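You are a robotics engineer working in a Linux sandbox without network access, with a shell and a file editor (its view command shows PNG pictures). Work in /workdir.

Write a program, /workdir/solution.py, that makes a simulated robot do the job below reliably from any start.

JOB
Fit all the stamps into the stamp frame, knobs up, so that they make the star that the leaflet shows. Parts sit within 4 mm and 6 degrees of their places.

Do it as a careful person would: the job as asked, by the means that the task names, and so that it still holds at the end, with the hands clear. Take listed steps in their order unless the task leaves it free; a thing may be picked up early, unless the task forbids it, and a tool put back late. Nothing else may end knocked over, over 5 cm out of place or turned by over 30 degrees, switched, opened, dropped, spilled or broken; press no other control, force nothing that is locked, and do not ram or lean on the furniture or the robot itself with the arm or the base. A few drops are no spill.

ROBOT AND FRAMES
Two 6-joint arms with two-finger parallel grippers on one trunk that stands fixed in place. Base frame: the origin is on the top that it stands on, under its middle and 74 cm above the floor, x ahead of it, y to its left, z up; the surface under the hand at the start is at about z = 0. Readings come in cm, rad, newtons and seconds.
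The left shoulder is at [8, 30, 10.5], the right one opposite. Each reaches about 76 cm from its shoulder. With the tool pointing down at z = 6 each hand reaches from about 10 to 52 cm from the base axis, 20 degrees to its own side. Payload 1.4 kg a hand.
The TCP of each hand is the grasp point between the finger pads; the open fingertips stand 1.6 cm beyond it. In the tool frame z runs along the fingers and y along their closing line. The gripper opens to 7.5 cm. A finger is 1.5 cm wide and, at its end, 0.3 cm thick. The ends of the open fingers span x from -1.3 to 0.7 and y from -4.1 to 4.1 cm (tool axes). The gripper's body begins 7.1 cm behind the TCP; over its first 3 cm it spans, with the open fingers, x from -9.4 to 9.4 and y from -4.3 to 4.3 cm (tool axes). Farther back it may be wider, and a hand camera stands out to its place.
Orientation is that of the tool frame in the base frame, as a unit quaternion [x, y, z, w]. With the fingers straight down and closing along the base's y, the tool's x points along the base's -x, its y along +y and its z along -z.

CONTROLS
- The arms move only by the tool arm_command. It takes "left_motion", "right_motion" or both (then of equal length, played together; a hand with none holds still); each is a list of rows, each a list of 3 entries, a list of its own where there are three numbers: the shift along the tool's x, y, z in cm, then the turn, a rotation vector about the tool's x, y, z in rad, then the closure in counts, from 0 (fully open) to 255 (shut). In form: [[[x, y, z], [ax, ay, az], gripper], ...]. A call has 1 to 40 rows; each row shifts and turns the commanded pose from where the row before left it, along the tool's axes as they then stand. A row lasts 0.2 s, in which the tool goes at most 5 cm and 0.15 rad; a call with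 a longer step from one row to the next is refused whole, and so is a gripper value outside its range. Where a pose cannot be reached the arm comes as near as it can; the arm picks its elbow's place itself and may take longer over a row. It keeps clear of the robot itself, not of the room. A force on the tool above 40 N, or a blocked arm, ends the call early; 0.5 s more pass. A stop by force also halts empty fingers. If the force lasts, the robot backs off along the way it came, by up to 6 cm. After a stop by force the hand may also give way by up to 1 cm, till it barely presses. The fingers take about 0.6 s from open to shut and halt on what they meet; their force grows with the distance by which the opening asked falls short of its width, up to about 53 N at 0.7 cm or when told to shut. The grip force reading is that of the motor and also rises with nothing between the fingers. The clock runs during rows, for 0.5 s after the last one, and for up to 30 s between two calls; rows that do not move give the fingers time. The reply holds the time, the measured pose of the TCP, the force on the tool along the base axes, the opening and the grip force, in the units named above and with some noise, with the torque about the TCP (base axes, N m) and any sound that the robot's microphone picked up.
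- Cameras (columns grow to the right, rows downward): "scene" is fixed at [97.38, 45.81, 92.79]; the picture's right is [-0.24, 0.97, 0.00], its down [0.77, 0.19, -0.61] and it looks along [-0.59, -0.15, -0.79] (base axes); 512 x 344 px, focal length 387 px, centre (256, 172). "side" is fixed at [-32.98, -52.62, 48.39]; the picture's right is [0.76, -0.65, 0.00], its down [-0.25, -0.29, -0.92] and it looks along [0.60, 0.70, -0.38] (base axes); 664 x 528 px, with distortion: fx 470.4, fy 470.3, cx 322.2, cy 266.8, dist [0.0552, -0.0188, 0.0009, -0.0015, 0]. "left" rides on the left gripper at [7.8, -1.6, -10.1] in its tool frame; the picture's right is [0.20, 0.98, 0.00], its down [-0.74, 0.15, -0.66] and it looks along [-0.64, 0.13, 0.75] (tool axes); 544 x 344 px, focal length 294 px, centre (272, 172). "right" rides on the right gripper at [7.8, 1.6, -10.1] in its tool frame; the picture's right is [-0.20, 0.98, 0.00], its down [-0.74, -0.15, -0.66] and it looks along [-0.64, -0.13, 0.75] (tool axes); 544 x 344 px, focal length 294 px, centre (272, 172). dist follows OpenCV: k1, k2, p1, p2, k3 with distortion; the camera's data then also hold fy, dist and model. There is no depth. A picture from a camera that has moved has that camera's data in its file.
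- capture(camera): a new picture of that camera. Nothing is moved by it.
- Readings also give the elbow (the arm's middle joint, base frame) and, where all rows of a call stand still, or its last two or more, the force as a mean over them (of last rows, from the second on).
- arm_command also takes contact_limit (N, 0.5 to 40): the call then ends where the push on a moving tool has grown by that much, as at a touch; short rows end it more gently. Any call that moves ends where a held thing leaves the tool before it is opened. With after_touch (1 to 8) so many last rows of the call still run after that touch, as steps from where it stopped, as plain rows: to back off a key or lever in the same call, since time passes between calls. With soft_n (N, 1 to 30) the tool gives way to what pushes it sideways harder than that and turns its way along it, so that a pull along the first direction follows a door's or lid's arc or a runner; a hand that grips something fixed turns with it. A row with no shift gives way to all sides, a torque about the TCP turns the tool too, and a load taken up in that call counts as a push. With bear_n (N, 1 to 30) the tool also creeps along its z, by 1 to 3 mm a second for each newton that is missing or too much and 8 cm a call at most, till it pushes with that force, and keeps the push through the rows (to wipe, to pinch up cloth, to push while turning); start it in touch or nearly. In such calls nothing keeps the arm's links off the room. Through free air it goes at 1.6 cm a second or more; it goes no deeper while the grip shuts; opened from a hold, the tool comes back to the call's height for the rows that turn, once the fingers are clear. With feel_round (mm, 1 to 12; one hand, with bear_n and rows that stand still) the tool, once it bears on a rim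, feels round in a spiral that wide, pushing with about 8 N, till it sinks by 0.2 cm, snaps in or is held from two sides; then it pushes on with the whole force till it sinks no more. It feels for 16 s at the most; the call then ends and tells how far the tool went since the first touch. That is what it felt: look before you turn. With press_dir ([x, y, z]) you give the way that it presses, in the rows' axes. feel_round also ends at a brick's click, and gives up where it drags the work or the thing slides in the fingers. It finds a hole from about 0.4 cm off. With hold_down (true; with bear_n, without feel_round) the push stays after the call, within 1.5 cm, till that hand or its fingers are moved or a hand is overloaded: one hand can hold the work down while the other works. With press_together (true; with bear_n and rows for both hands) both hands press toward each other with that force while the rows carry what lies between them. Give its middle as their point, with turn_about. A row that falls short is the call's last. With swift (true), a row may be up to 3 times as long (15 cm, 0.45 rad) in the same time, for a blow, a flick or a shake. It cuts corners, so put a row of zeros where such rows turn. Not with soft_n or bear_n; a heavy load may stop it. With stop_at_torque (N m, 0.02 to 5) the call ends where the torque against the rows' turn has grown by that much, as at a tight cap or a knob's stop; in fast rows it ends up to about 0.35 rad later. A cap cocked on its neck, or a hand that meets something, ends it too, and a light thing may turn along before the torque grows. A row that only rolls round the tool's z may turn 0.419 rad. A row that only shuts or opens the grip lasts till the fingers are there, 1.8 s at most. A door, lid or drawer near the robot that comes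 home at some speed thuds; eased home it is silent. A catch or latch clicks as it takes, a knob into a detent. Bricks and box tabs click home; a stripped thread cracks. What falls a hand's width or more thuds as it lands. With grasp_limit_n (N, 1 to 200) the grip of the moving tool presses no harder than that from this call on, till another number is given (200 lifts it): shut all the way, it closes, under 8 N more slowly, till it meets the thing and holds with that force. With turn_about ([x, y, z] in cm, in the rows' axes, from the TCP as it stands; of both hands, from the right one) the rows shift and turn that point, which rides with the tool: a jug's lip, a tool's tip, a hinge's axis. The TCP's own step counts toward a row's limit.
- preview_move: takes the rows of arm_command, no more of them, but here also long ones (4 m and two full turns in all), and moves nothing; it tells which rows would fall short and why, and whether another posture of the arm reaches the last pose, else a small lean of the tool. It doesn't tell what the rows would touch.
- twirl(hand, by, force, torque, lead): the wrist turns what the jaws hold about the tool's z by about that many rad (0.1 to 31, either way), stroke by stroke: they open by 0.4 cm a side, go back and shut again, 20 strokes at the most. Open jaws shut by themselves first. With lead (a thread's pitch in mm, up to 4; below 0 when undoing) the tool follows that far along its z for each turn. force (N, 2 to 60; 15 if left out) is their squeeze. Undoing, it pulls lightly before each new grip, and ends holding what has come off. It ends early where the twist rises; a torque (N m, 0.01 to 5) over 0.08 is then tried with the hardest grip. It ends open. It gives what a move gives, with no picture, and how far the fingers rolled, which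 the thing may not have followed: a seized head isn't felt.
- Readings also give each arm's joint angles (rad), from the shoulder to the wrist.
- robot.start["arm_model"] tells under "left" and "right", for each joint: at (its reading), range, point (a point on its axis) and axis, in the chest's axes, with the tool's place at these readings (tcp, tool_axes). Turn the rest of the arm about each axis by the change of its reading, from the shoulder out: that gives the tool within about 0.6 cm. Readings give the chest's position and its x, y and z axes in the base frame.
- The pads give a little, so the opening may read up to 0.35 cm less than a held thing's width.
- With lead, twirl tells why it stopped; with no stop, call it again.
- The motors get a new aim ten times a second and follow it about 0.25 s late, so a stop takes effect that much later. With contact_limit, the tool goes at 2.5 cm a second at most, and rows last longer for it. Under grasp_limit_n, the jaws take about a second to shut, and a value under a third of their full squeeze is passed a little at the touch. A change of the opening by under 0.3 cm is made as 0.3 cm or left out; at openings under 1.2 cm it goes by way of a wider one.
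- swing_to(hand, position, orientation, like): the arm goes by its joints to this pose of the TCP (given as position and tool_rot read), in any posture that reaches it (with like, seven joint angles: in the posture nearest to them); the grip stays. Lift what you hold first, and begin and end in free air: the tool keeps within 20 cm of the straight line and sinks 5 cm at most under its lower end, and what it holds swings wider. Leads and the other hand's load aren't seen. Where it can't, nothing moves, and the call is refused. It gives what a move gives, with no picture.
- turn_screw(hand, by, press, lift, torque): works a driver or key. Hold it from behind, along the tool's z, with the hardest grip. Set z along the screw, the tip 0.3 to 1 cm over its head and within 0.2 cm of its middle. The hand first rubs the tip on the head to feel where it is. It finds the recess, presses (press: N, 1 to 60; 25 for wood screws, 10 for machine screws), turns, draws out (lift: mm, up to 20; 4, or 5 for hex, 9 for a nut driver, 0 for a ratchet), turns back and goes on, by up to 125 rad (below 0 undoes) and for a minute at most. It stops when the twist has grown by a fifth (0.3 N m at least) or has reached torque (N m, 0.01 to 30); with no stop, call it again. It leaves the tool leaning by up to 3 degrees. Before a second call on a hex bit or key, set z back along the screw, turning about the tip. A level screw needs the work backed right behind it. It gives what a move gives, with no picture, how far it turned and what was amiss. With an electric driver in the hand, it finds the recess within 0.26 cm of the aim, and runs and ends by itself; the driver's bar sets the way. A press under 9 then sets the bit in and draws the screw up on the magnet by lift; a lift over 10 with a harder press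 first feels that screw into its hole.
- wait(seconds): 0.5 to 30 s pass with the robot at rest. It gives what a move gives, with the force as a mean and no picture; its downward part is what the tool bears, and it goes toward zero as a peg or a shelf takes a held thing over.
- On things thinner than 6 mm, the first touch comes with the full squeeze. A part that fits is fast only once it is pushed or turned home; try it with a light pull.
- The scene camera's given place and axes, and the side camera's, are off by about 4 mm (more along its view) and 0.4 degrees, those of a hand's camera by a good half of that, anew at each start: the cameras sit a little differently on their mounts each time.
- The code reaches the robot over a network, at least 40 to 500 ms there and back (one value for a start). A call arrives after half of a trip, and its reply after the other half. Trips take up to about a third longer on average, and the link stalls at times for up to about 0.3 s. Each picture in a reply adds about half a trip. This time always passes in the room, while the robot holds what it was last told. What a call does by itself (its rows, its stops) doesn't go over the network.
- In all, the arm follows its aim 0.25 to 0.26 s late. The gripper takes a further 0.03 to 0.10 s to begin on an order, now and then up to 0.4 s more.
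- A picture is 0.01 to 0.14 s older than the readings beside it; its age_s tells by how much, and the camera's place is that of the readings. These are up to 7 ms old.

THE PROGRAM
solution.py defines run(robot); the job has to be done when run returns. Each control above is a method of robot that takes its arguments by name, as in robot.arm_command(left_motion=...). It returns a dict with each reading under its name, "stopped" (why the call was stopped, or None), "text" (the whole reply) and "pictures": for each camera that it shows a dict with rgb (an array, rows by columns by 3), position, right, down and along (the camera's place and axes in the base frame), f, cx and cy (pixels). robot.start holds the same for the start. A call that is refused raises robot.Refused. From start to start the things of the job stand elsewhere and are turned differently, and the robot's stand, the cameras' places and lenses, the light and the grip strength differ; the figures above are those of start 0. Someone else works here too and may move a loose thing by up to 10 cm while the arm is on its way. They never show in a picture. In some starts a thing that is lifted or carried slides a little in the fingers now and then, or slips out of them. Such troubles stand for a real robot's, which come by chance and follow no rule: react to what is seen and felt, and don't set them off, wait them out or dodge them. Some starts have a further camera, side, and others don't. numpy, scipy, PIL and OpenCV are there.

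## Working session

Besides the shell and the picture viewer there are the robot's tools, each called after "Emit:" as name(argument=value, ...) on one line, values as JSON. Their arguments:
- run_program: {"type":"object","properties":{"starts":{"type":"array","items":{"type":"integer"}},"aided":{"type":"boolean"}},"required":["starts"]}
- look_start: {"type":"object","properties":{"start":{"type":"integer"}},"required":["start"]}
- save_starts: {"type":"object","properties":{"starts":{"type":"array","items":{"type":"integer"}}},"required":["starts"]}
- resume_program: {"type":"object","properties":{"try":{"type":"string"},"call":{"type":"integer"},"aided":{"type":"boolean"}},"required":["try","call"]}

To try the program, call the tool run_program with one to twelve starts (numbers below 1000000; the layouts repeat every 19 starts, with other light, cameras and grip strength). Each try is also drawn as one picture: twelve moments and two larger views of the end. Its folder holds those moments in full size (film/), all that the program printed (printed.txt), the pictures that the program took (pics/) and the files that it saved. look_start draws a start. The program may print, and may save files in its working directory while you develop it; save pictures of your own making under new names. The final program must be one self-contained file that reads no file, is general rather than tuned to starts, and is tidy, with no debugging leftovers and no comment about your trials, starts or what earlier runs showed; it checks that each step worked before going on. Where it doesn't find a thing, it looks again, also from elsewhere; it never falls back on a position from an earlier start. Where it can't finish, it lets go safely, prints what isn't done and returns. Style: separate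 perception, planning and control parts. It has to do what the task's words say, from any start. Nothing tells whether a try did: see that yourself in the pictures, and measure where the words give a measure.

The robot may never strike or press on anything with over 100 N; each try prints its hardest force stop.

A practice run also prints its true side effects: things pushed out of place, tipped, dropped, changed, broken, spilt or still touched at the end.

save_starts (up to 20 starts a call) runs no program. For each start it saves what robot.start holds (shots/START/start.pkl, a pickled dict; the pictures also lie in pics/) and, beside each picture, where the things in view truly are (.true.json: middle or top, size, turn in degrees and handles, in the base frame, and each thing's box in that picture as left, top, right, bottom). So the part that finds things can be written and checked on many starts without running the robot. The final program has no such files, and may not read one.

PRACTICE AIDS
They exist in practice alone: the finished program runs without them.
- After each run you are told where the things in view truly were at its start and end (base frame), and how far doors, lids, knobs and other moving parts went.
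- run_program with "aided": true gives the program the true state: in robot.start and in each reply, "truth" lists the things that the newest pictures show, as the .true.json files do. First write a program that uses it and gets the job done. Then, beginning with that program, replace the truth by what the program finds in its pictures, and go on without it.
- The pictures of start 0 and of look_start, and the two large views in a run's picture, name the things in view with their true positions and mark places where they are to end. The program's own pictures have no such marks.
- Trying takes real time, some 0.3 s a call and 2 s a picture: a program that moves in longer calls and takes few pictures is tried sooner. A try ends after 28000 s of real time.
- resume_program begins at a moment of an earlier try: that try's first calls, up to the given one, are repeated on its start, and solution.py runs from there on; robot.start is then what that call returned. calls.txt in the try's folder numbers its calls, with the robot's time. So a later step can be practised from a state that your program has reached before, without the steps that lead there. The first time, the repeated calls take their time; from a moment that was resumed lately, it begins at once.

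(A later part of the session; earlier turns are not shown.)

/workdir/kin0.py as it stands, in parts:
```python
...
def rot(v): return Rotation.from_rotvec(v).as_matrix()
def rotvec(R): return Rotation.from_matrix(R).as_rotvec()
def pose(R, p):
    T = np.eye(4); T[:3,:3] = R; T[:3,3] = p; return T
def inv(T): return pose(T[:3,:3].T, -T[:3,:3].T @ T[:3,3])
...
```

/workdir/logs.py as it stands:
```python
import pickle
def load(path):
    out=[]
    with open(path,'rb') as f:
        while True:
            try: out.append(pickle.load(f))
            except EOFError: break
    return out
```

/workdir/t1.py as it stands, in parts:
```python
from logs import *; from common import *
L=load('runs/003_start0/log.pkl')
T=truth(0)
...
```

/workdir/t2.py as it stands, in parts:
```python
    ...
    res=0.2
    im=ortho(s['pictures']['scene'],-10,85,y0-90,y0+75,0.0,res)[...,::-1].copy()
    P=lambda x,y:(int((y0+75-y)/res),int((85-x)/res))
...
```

```bash
cd /workdir; cat > mont.py <<'E'
import sys,cv2,numpy as np
from logs import *
def montage(ims,cols,path,labels=None):
    ims=[np.ascontiguousarray(i) for i in ims]
    if labels:
        for im,l in zip(ims,labels): cv2.putText(im,str(l),(4,16),0,0.5,(0,255,0),1,cv2.LINE_AA)
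    while len(ims)%cols: ims.append(ims[0]*0)
    cv2.imwrite(path,np.vstack([np.hstack(ims[k:k+cols]) for k in range(0,len(ims),cols)]))
if __name__=='__main__':
    L=load(sys.argv[1]+'/log.pkl'); ims=[];lab=[]
    a,b=(int(sys.argv[2]),int(sys.argv[3])) if len(sys.argv)>2 else (0,9999)
    sc=float(sys.argv[4]) if len(sys.argv)>4 else 0.6
    for i,(n,kw,r,dt,note) in enumerate(L):
        if n=='capture' and kw['camera'] in('left','right') and a<=i<=b:
            ims.append(cv2.resize(r['pictures'][kw['camera']]['rgb'][::-1,::-1,::-1],None,fx=sc,fy=sc,interpolation=cv2.INTER_AREA if sc<1 else cv2.INTER_CUBIC)); lab.append(f'{i} {kw["camera"][0]} {note or ""}')
    montage(ims,int(1700/(544*sc)),'v/a.png',lab)
E
python3 mont.py runs/004_start5; python3 -c "
from logs import *
for s in (0,5,6,12): print(sum(x[3] for x in load(f'runs/004_start{s}/log.pkl')))"
```

```text
66.55504274368286
77.65507698059082
76.99651527404785
84.8582718372345
```

View /workdir/v/a.png

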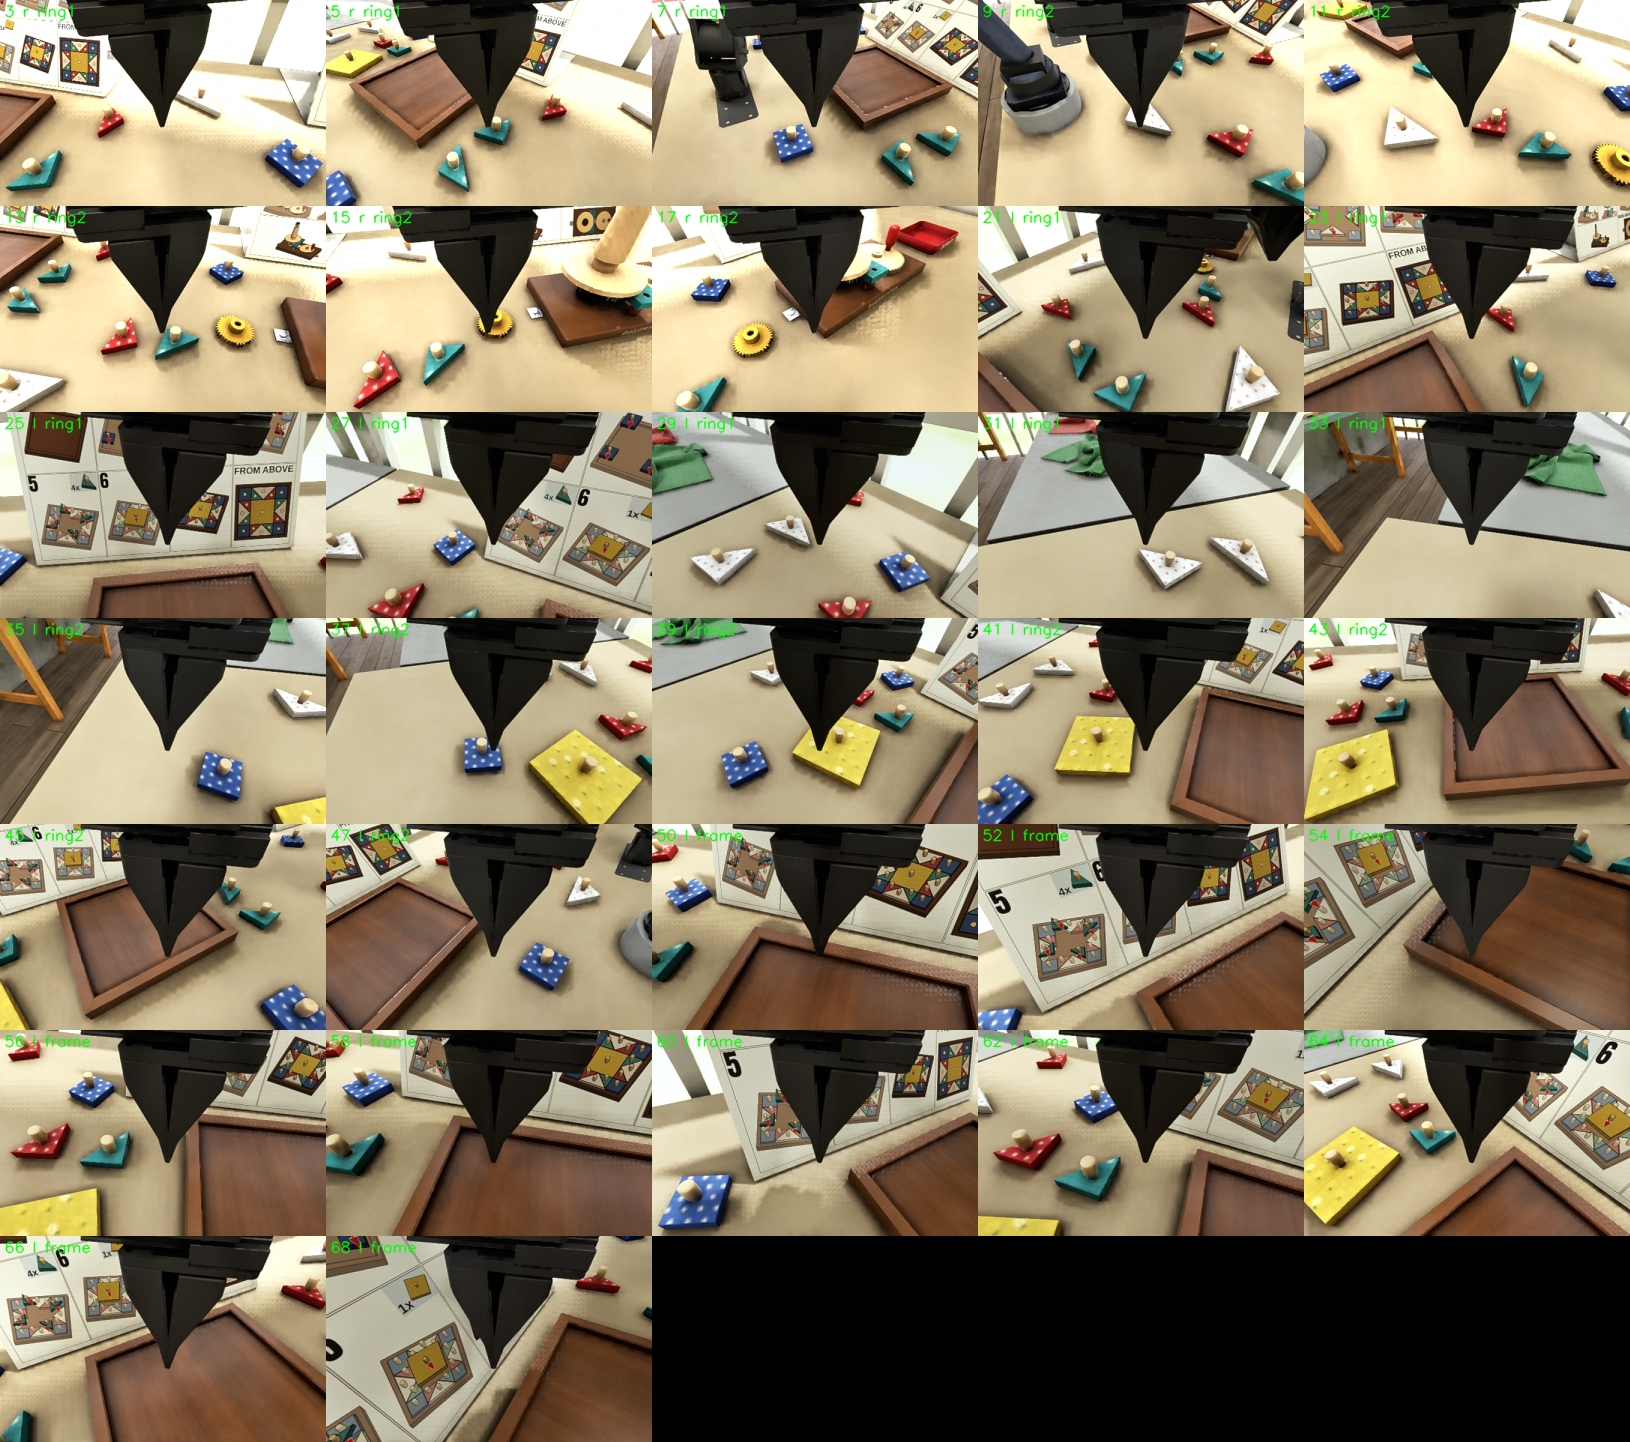

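```bash
cd /workdir; python3 mont.py runs/004_start6
```

```text
(no output)
```

View /workdir/v/a.png

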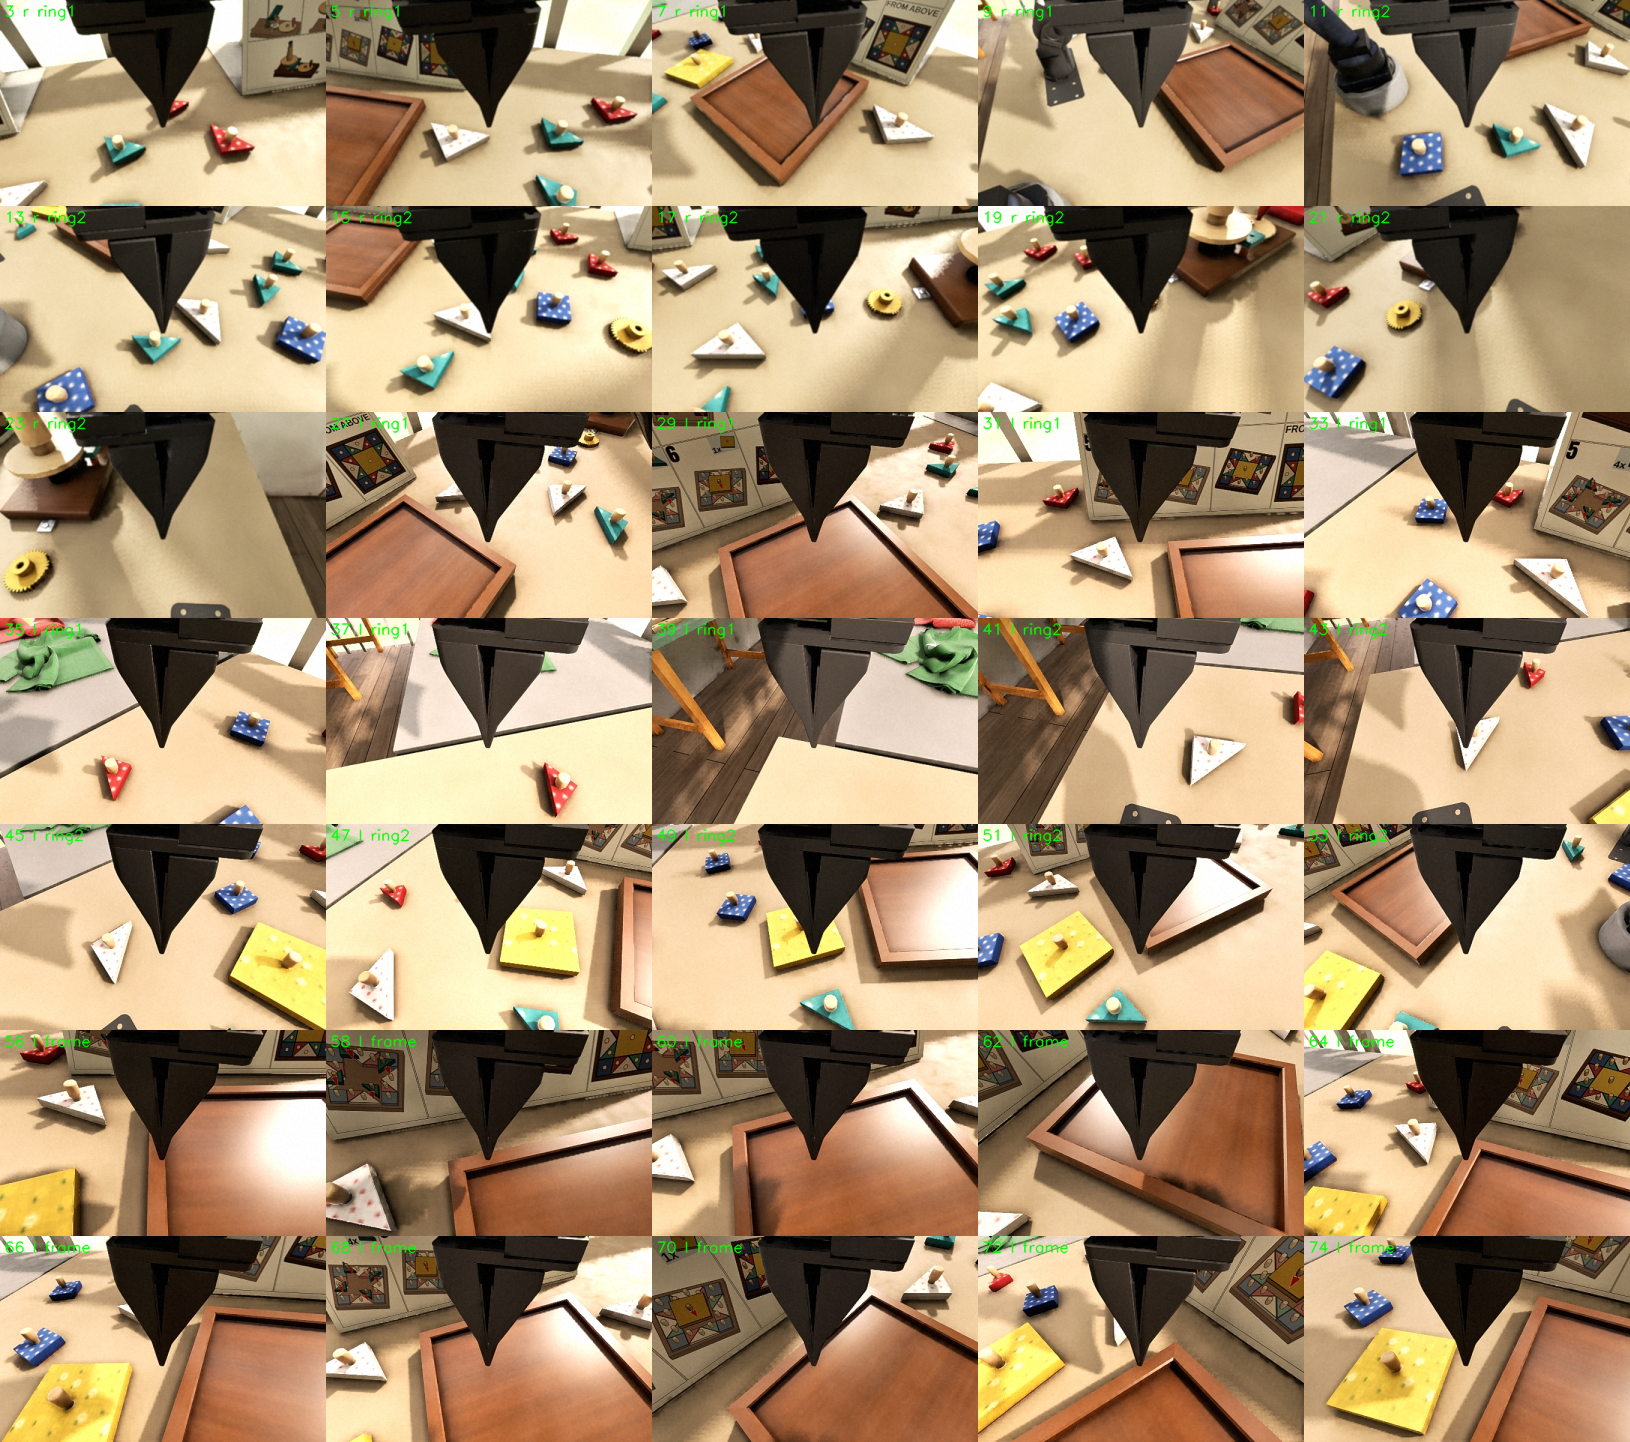

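```bash
cd /workdir; cat > fit0.py <<'E'
import numpy as np, cv2
from kin0 import *
def ap(T,X): return X@T[:3,:3].T+T[:3,3]
def prism(poly,z0,z1,grow=0.):
    e=np.roll(poly,-1,0)-poly; n=np.c_[e[:,1],-e[:,0]]/np.linalg.norm(e,axis=1)[:,None]
    return np.vstack([np.c_[n,0*n[:,0],(n*poly).sum(1)+grow],[0,0,1,z1+grow],[0,0,-1,-z0+grow]])
def circle(r,n=12): a=np.arange(n)*2*np.pi/n; return r*np.c_[np.cos(a),np.sin(a)]
def sq(s): return np.array([[-1,-1],[1,-1],[1,1],[-1,1.]])*s/2
def tri(h): return np.array([[-h,-h/3],[h,-h/3],[0,2*h/3]])
def ring(poly,z,step,tag):
    P=[];D=[]
    for a,b in zip(poly,np.roll(poly,-1,0)):
        L=np.linalg.norm(b-a); n=int(round(L/step)); t=np.linspace(0.25/L,1-0.25/L,n)[:,None]
        P.append(np.c_[a+(b-a)*t,np.full(n,z)]); D.append(np.tile(np.r_[(b-a)/L,0],(n,1)))
    P=np.vstack(P); return P,np.vstack(D),np.full(len(P),tag)
G=dict(h=1.3,sq=4.98,lt=4.96,st=3.47,out=23.2,inn=20.6,rim=2.5,floor=0.6,kr=0.72,kt=4.0)
def shape(kind,G):
    if kind=='frame':
        parts=[ring(sq(G['out']),G['rim'],.5,0),ring(sq(G['inn']),G['rim'],.5,1),ring(sq(G['out']),0,.5,2),ring(sq(G['inn']),G['floor'],.5,3)]
        o,i=G['out']/2,G['inn']/2; r=np.array([[i,-o],[o,-o],[o,o],[i,o]])
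        sol=[prism(r@rot([0,0,k*np.pi/2])[:2,:2].T,0,G['rim'],-.01) for k in range(4)]+[prism(sq(G['out']),0,G['floor'],-.01)]
    else:
        poly={'sq':sq(G['sq']),'lt':tri(G['lt']),'st':tri(G['st'])}[kind]
        a=np.arange(14)*2*np.pi/14
        parts=[ring(poly,G['h'],.3,4),ring(poly,0,.3,5),(np.c_[circle(G['kr'],14),np.full(14,G['kt'])],np.c_[-np.sin(a),np.cos(a),0*a],np.full(14,6))]
        sol=[prism(poly,0,G['h'],-.01),prism(circle(.85),G['h']+.3,G['kt']-.1)]
    return [np.concatenate(x) for x in zip(*parts)]+[sol]
def hidden(eye,X,solids):
    out=np.zeros(len(X),bool)
    for T,pl in solids:
        Ti=inv(T); e=ap(Ti,eye); d=ap(Ti,X)-e
        num=pl[:,3]-pl[:,:3]@e; den=d@pl[:,:3].T
        with np.errstate(divide='ignore',invalid='ignore'): t=num/den
        out|=np.where(den<0,t,0).max(1)<np.minimum(np.where(den>0,t,9).min(1),1)
    return out
class Pic:
    def __init__(s,p):
        s.p=p; s.rgb=p['rgb']; s.f=p['f']; s.c=np.array([p['cx'],p['cy']])-0.5
        s.T=pose(Rotation.from_matrix(np.array([p['right'],p['down'],p['along']]).T).as_matrix(),p['position'])
        lab=cv2.cvtColor(s.rgb.astype(np.float32)/255,cv2.COLOR_RGB2Lab); s.lab=cv2.GaussianBlur(lab,(0,0),0.8)
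        dark=((s.rgb.max(2)<95)&(np.hypot(lab[...,1],lab[...,2])<9)).astype(np.uint8)
        dark=cv2.morphologyEx(dark,cv2.MORPH_OPEN,np.ones((7,7),np.uint8))
        s.free=cv2.dilate(dark,np.ones((7,7),np.uint8))==0
    def proj(s,T,X):
        c=ap(inv(T),X); return s.c+s.f*c[:,:2]/np.maximum(c[:,2:],1e-3),c
def samples(pic,T,bodies):
    solids=[(B,pl) for B,sh in bodies for pl in sh[3]]
    X=np.vstack([ap(B,sh[0]) for B,sh in bodies]); D=np.vstack([sh[1]@B[:3,:3].T for B,sh in bodies])
    tag=np.concatenate([sh[2] for B,sh in bodies]); who=np.concatenate([np.full(len(sh[0]),k) for k,(B,sh) in enumerate(bodies)])
    uv,c=pic.proj(T,X); h,w=pic.free.shape
    ok=(c[:,2]>3)&(c[:,2]<55)&(uv[:,0]>3)&(uv[:,0]<w-4)&(uv[:,1]>3)&(uv[:,1]<h-4)
    ok[ok]=pic.free[uv[ok,1].astype(int),uv[ok,0].astype(int)]
    ok[ok]=~hidden(T[:3,3],X[ok],solids)
    idx=np.flatnonzero(ok)
    t=pic.proj(T,X[ok]+0.05*D[ok])[0]-uv[ok]; t/=np.linalg.norm(t,axis=1)[:,None]
    return idx,X[ok],uv[ok],np.c_[t[:,1],-t[:,0]],tag[ok],who[ok]
def profile(pic,uv,n,R):
    d=np.arange(-R-1,R+1.01,.5); t=np.c_[-n[:,1],n[:,0]]; acc=0
    for k in (-1.5,0,1.5):
        q=((uv+k*t)[:,None]+d[None,:,None]*n[:,None]).astype(np.float32)
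        acc=acc+cv2.remap(pic.lab,q[...,0],q[...,1],cv2.INTER_CUBIC,borderMode=cv2.BORDER_REPLICATE)/3
    return d[1:-1],np.linalg.norm(acc[:,2:]-acc[:,:-2],axis=2)
def match(pic,uv,n,R):
    d,g=profile(pic,uv,n,R); m=g[:,1:-1]
    pk=(m>=g[:,:-2])&(m>=g[:,2:]); sc=pk*m/(m+4)*np.exp(-.5*(d[1:-1]/(R*.6))**2)
    k=sc.argmax(1)+1; i=np.arange(len(k)); a,b,c=g[i,k-1],g[i,k],g[i,k+1]
    return d[k]+.25*(a-c)/np.minimum(a-2*b+c,-1e-6),(sc.max(1)>0)*b**2/(b**2+9)
def coarse(pic,T,bodies,R=36):
    idx,X,uv,n,tag,who=samples(pic,T,bodies)
    if len(uv)<30: return None
    gx=cv2.Sobel(pic.lab,-1,1,0)/8; gy=cv2.Sobel(pic.lab,-1,0,1)/8; maps=[]
    for a in np.arange(12)*np.pi/12:
        e=np.linalg.norm(gx*np.cos(a)+gy*np.sin(a),axis=2)-2*np.linalg.norm(gy*np.cos(a)-gx*np.sin(a),axis=2); e=np.maximum(e,0)*pic.free
        maps.append(np.pad(cv2.GaussianBlur(cv2.dilate((e/(e+3)).astype(np.float32),np.ones((3,3),np.uint8)),(0,0),1.2),R+40))
    maps=np.array(maps); b=np.round(np.arctan2(n[:,1],n[:,0])/np.pi*12).astype(int)%12
    best=(-1,None); ax=np.radians(np.arange(-7,7.1,.5))
    c=ap(inv(T),X)
    for dz in (-.6,.0,.6):
      c=ap(inv(T),X-[0,0,dz])
      for rz in np.radians([-4.5,-3,-1.5,0,1.5,3,4.5]):
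        V=np.array([[x,y,rz] for x in ax for y in ax]); Rs=Rotation.from_rotvec(V).as_matrix()
        cc=c[::2]@Rs; q=np.clip(np.round(pic.c+pic.f*cc[...,:2]/cc[...,2:]).astype(int)+R+40,0,[maps.shape[2]-1,maps.shape[1]-1])
        sc=maps[b[::2],q[...,1],q[...,0]].mean(1); k=sc.argmax()
        if sc[k]>best[0]: best=(sc[k],pose(T[:3,:3]@Rs[k],T[:3,3]+[0,0,dz]))
    return best[1]
def refine(pic,T,bodies,Rs=(6,6,4,4,3,3,2,2)):
    T0=T
    for R in Rs:
        idx,X,uv,n,tag,who=samples(pic,T,bodies); d,w=match(pic,uv,n,R)
        c=pic.proj(T,X)[1]; a=np.c_[n,-(n*c[:,:2]).sum(1)/c[:,2]]*pic.f/c[:,2:]
        Jm=np.c_[-a,-np.cross(c,a)]; x=np.zeros(6)
        for _ in range(4):
            ww=w/(1+((d-Jm@x)/(R/4))**2); H=Jm.T@(Jm*ww[:,None]); x=np.linalg.solve(H+np.diag([10]*3+[3000]*3),Jm.T@(ww*d))
        T=T@pose(rot(x[3:]),x[:3])
    return T,(idx,X,uv,n,tag,who,d,w),H
def truth_bodies(things,G):
    out=[]
    for t in things:
        k={'stamp frame':'frame','small square stamp':'sq','large triangle stamp':'lt','small triangle stamp':'st'}.get(t['name'])
        if k is None: continue
        R=rot([0,0,np.radians(t['yaw'])]); c=np.r_[t['centre'][:2],0]
        if k=='lt': c=c+R@[0,-4.96/6,0]
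        if k=='st': c=c+R@[-4.91/6,-4.91/6,0]; R=R@rot([0,0,np.radians(135)])
        out.append((k,pose(R,c)))
    return out
def draw(pic,uv,col,sc=2):
    im=cv2.resize(pic.rgb[...,::-1],None,fx=sc,fy=sc,interpolation=cv2.INTER_CUBIC)
    for p,c in zip(uv,col): cv2.circle(im,tuple(np.round(((p+.5)*sc-.5)*16).astype(int)),12,c,-1,cv2.LINE_AA,4)
    return im[::-1,::-1]
E
cat > t3.py <<'E'
from fit0 import *; from logs import *; from mont import montage; import pickle,sys
out=[];ims=[]
for st in (5,6,12,0):
    L=load(f'runs/004_start{st}/log.pkl'); things={}
    for i,(nm,kw,r,dt,note) in enumerate(L):
        if nm!='capture' or kw['camera'] not in('left','right'): last=r if 't' in r else last; continue
        pic=Pic(r['pictures'][kw['camera']]); tb=truth_bodies(r['truth'],G); bodies=[(B,shape(k,G)) for k,B in tb]
        if not bodies: continue
        T=coarse(pic,pic.T,bodies)
        if T is None: continue
        T,(idx,X,uv,n,tag,who,d,w),H=refine(pic,T,bodies)
        good=np.mean((np.abs(d)<1)&(w>.5))
        out.append(dict(st=st,i=i,side=kw['camera'],T=T,Tr=pic.T,good=good,n=len(d),tb=tb,last=last,H=H))
        if st==5 and i in(11,41,43,56): ims.append(draw(pic,uv,[(0,255,0) if abs(a)<1 and b>.5 else (0,0,255) for a,b in zip(d,w)],1.7))
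pickle.dump(out,open('cal0.pkl','wb')); montage(ims,2,'v/a.png')
print([(o['st'],o['i'],round(o['good'],2)) for o in out][:40])
E
time python3 t3.py
```

```text
[(5, 3, np.float64(0.74)), (5, 5, np.float64(0.73)), (5, 7, np.float64(0.65)), (5, 9, np.float64(0.73)), (5, 11, np.float64(0.72)), (5, 13, np.float64(0.68)), (5, 15, np.float64(0.74)), (5, 17, np.float64(0.81)), (5, 21, np.float64(0.81)), (5, 23, np.float64(0.62)), (5, 25, np.float64(0.78)), (5, 27, np.float64(0.8)), (5, 29, np.float64(0.84)), (5, 31, np.float64(0.82)), (5, 33, np.float64(0.97)), (5, 35, np.float64(0.87)), (5, 37, np.float64(0.82)), (5, 39, np.float64(0.81)), (5, 41, np.float64(0.69)), (5, 43, np.float64(0.66)), (5, 45, np.float64(0.69)), (5, 47, np.float64(0.66)), (5, 50, np.float64(0.58)), (5, 52, np.float64(0.66)), (5, 54, np.float64(0.5)), (5, 56, np.float64(0.57)), (5, 58, np.float64(0.73)), (5, 60, np.float64(0.66)), (5, 62, np.float64(0.74)), (5, 64, np.float64(0.82)), (5, 66, np.float64(0.68)), (5, 68, np.float64(0.7)), (6, 3, np.float64(0.83)), (6, 5, np.float64(0.71)), (6, 7, np.float64(0.65)), (6, 9, np.float64(0.47)), (6, 11, np.float64(0.65)), (6, 13, np.float64(0.62)), (6, 15, np.float64(0.57)), (6, 17, np.float64(0.82))]
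real	0m56.351s
user	0m54.790s
sys	0m1.370s
```

View /workdir/v/a.png

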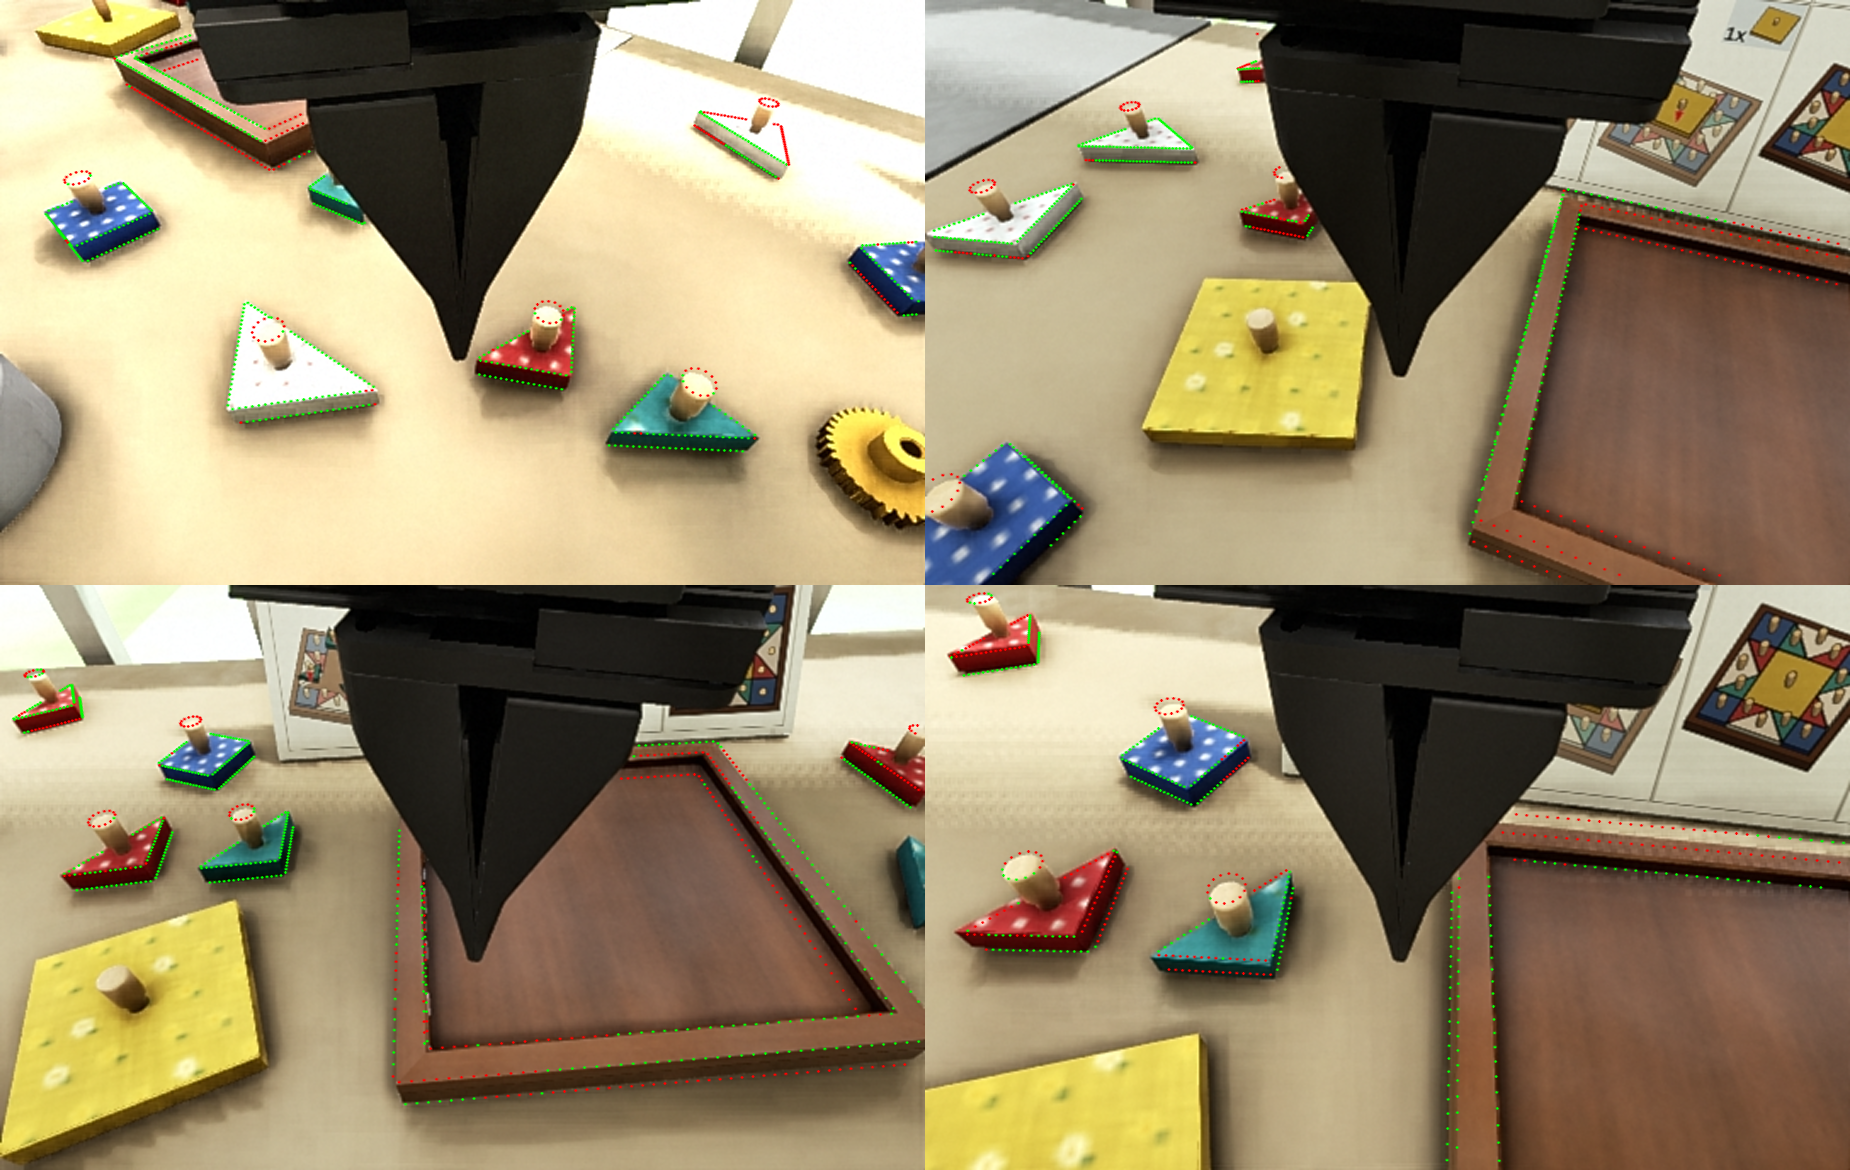

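```bash
cd /workdir; cat > t4.py <<'E'
from fit0 import *; from logs import *; from mont import montage; import pickle,sys
import scipy.sparse as sp, scipy.sparse.linalg as spl
O=[o for o in pickle.load(open('cal0.pkl','rb')) if o['n']>150]
Ls={st:load(f'runs/004_start{st}/log.pkl') for st in (0,5,6,12)}
G.update(rim=2.0,floor=0.7,kt=3.7,inn=20.6,out=23.0,h=1.2)
keys=list(G); obj={}
for o in O:
    o['pic']=Pic(Ls[o['st']][o['i']][2]['pictures'][o['side']]); o['ids']=[]
    for k,B in o['tb']:
        key=(o['st'],k,*B[:2,3].round(1)); obj.setdefault(key,[len(obj),B,B.copy()]); o['ids'].append(key)
nG=len(keys); nO=len(obj); N=nG+3*nO+6*len(O)
import fit0
def shape_fixed(kind,G,ref):
    return shape(kind,G)
for it,R in enumerate([8,8,6,6,5,4,4,3,3,2,2,2]):
    S={k:shape(k,G) for k in('frame','sq','lt','st')}; dS={}
    for k in S:
        d=[]
        for g in keys:
            a=shape(k,{**G,g:G[g]+1e-6})[0]; d.append((a-S[k][0])/1e-6)
        dS[k]=np.stack(d,1)
    rows=[];rhs=[];W=[];tags=[]
    for j,o in enumerate(O):
        bodies=[(obj[key][1],S[key[1]]) for key in o['ids']]; pic=o['pic']; T=o['T']
        idx,X,uv,n,tag,who=samples(pic,T,bodies); d,w=match(pic,uv,n,R)
        c=pic.proj(T,X)[1]; a=np.c_[n,-(n*c[:,:2]).sum(1)/c[:,2]]*pic.f/c[:,2:]; aw=a@T[:3,:3].T
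        dX=np.concatenate([dS[key[1]]@obj[key][1][:3,:3].T for key in o['ids']])[idx]
        Jm=np.zeros((len(d),N)); Jm[:,:nG]=np.einsum('ngk,nk->ng',dX,aw)
        for m,key in enumerate(o['ids']):
            s=who==m; k0=nG+3*obj[key][0]; Jm[s,k0:k0+2]=aw[s,:2]; Jm[s,k0+2]=np.cross(X[s]-obj[key][1][:3,3],aw[s])[:,2]
        Jm[:,nG+3*nO+6*j:][:,:6]=np.c_[-a,-np.cross(c,a)]
        rows.append(sp.csr_matrix(Jm)); rhs.append(d); W.append(w*np.clip(25/c[:,2],0,1)**2); tags.append(tag); o['good']=np.mean((abs(d)<1)&(w>.5)); o['dr']=(uv,d,w)
        o['H']=(Jm[:,nG+3*nO+6*j:][:,:6].T*w)@Jm[:,nG+3*nO+6*j:][:,:6]
    Jm=sp.vstack(rows); d=np.concatenate(rhs); w=np.concatenate(W); tag=np.concatenate(tags); x=np.zeros(N)
    pr=np.r_[[10]*nG,np.tile([1/.03**2,1/.03**2,1/.005**2],nO),np.tile([10]*3+[3000]*3,len(O))]; mu=np.zeros(N)
    for key,(k,B,B0) in obj.items(): mu[nG+3*k:][:3]=[*(B0-B)[:2,3],rotvec(B0[:3,:3]@B[:3,:3].T)[2]]
    for _ in range(4):
        ww=w/(1+((d-Jm@x)/(R/4))**2); x=spl.spsolve((Jm.T@sp.diags(ww)@Jm+sp.diags(pr)).tocsc(),Jm.T@(ww*d)+pr*mu)
    for k,g in enumerate(keys): G[g]+=x[k]
    for key,v in obj.items():
        e=x[nG+3*v[0]:][:3]; v[1]=pose(rot([0,0,e[2]])@v[1][:3,:3],v[1][:3,3]+[e[0],e[1],0])
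    for j,o in enumerate(O): e=x[nG+3*nO+6*j:][:6]; o['T']=o['T']@pose(rot(e[3:]),e[:3])
    print({k:round(float(v),3) for k,v in G.items()},[round(float(np.median(abs(d[tag==t]))),2) for t in range(7)]) if it%3==2 else 0
ims=[draw(o['pic'],o['dr'][0],[(0,255,0) if abs(a)<1 and b>.5 else (0,0,255) for a,b in zip(*o['dr'][1:])],1.7) for o in O if (o['st'],o['i']) in[(5,43),(5,56),(6,62),(6,60)]]
montage(ims,2,'v/a.png')
for o in O: del o['pic']
pickle.dump(O,open('cal1.pkl','wb'))
E
time python3 t4.py
```

```text
{'h': 1.314, 'sq': 4.962, 'lt': 5.0, 'st': 3.47, 'out': 23.263, 'inn': 20.479, 'rim': 2.157, 'floor': 1.286, 'kr': 0.668, 'kt': 3.698} [0.43, 0.86, 0.58, 0.9, 0.27, 0.44, 0.33]
{'h': 1.308, 'sq': 4.966, 'lt': 5.0, 'st': 3.471, 'out': 23.25, 'inn': 20.427, 'rim': 2.154, 'floor': 1.32, 'kr': 0.667, 'kt': 3.689} [0.39, 0.72, 0.51, 0.25, 0.24, 0.42, 0.3]
{'h': 1.294, 'sq': 4.97, 'lt': 5.002, 'st': 3.474, 'out': 23.246, 'inn': 20.364, 'rim': 2.15, 'floor': 1.346, 'kr': 0.667, 'kt': 3.675} [0.31, 0.64, 0.44, 0.19, 0.22, 0.4, 0.29]
{'h': 1.266, 'sq': 4.976, 'lt': 5.006, 'st': 3.477, 'out': 23.24, 'inn': 20.297, 'rim': 2.139, 'floor': 1.362, 'kr': 0.667, 'kt': 3.648} [0.23, 0.54, 0.32, 0.16, 0.2, 0.36, 0.28]
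real	0m18.886s
user	0m18.334s
sys	0m0.759s
```

View /workdir/v/a.png

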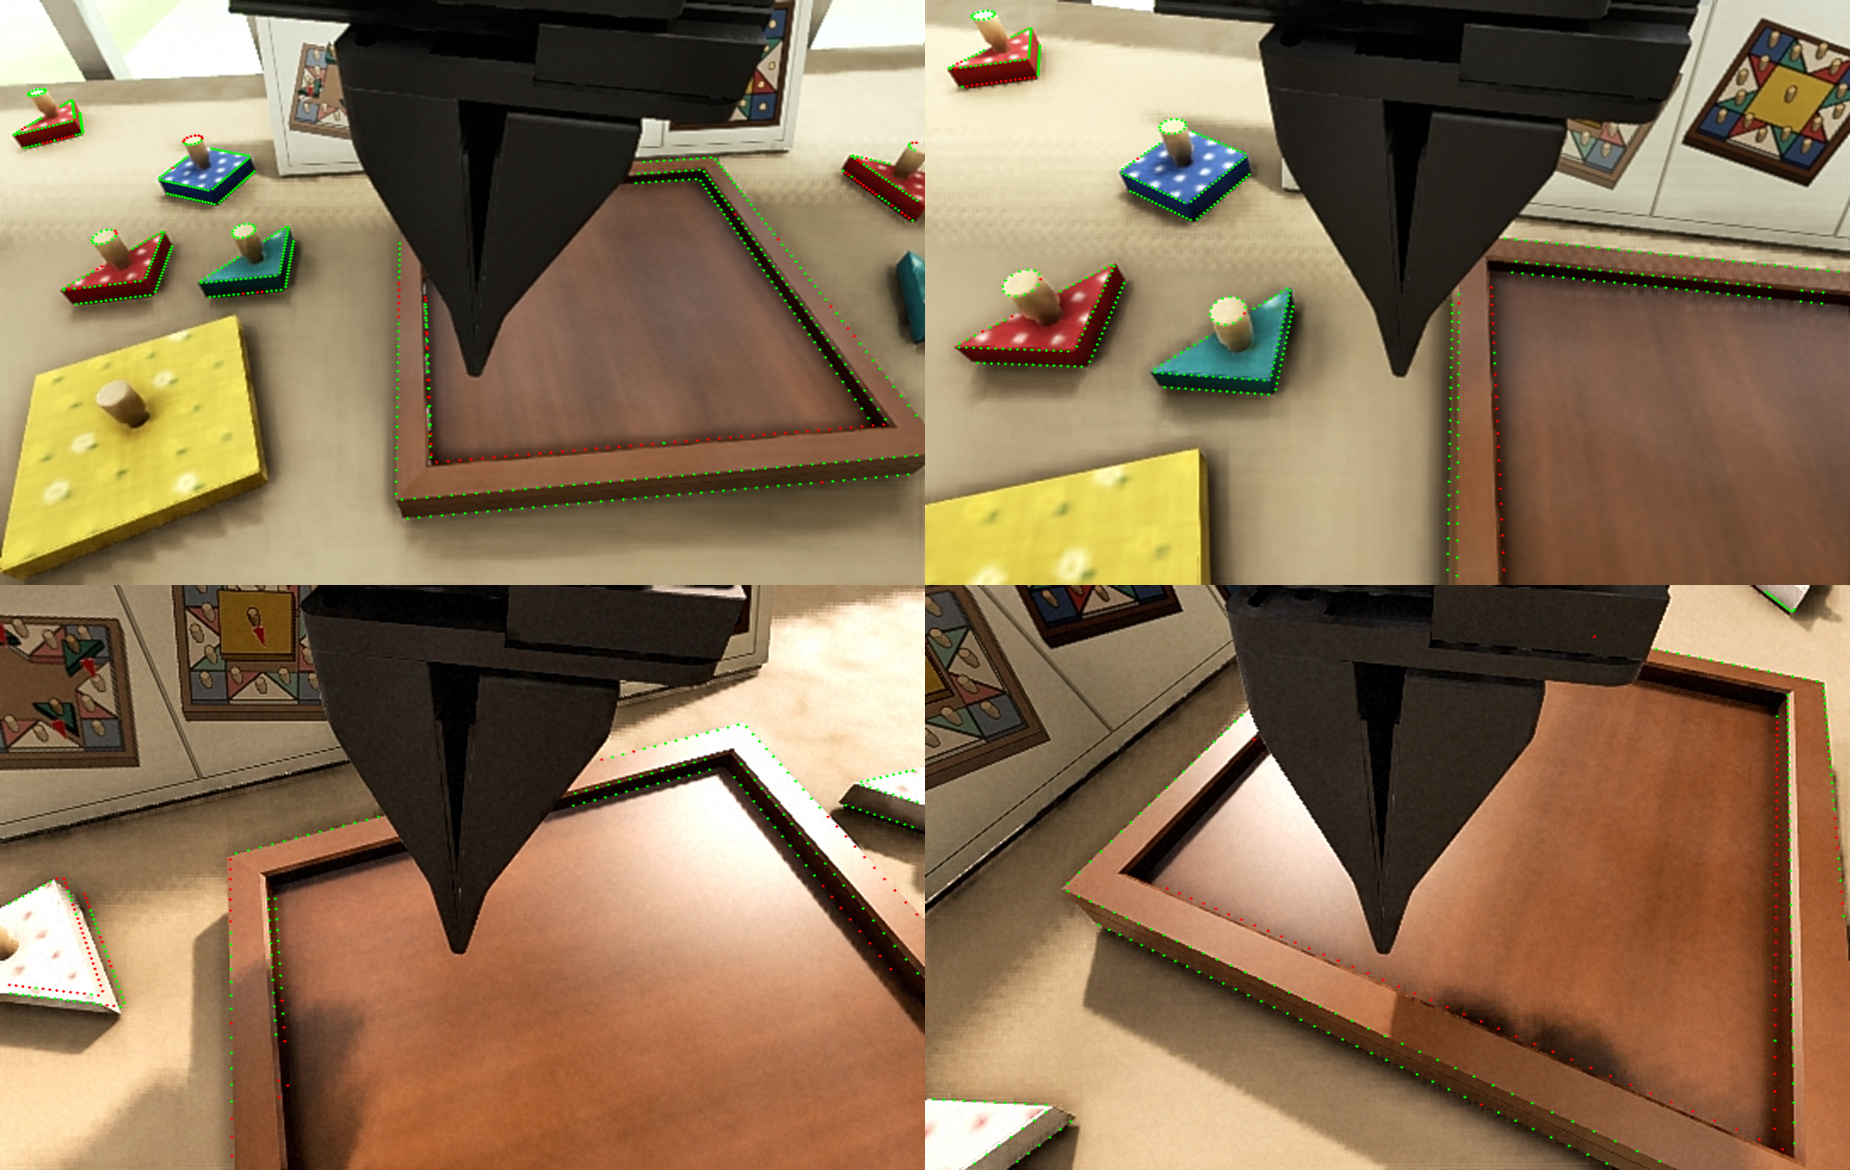

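```bash
cd /workdir; python3 -c "
from logs import *; from mont import montage; import cv2
L=load('runs/004_start6/log.pkl'); M=load('runs/004_start5/log.pkl')
g=lambda L,i:L[i][2]['pictures']['left']['rgb'][::-1,::-1,::-1]
z=lambda a:cv2.resize(a,None,fx=6,fy=6,interpolation=cv2.INTER_CUBIC)
montage([z(g(L,60)[145:245,120:240]),z(g(L,62)[140:240,75:195]),z(g(L,62)[30:130,424:544]),z(g(M,43)[220:320,220:340])],2,'v/a.png')
"
```

```text
(no output)
```

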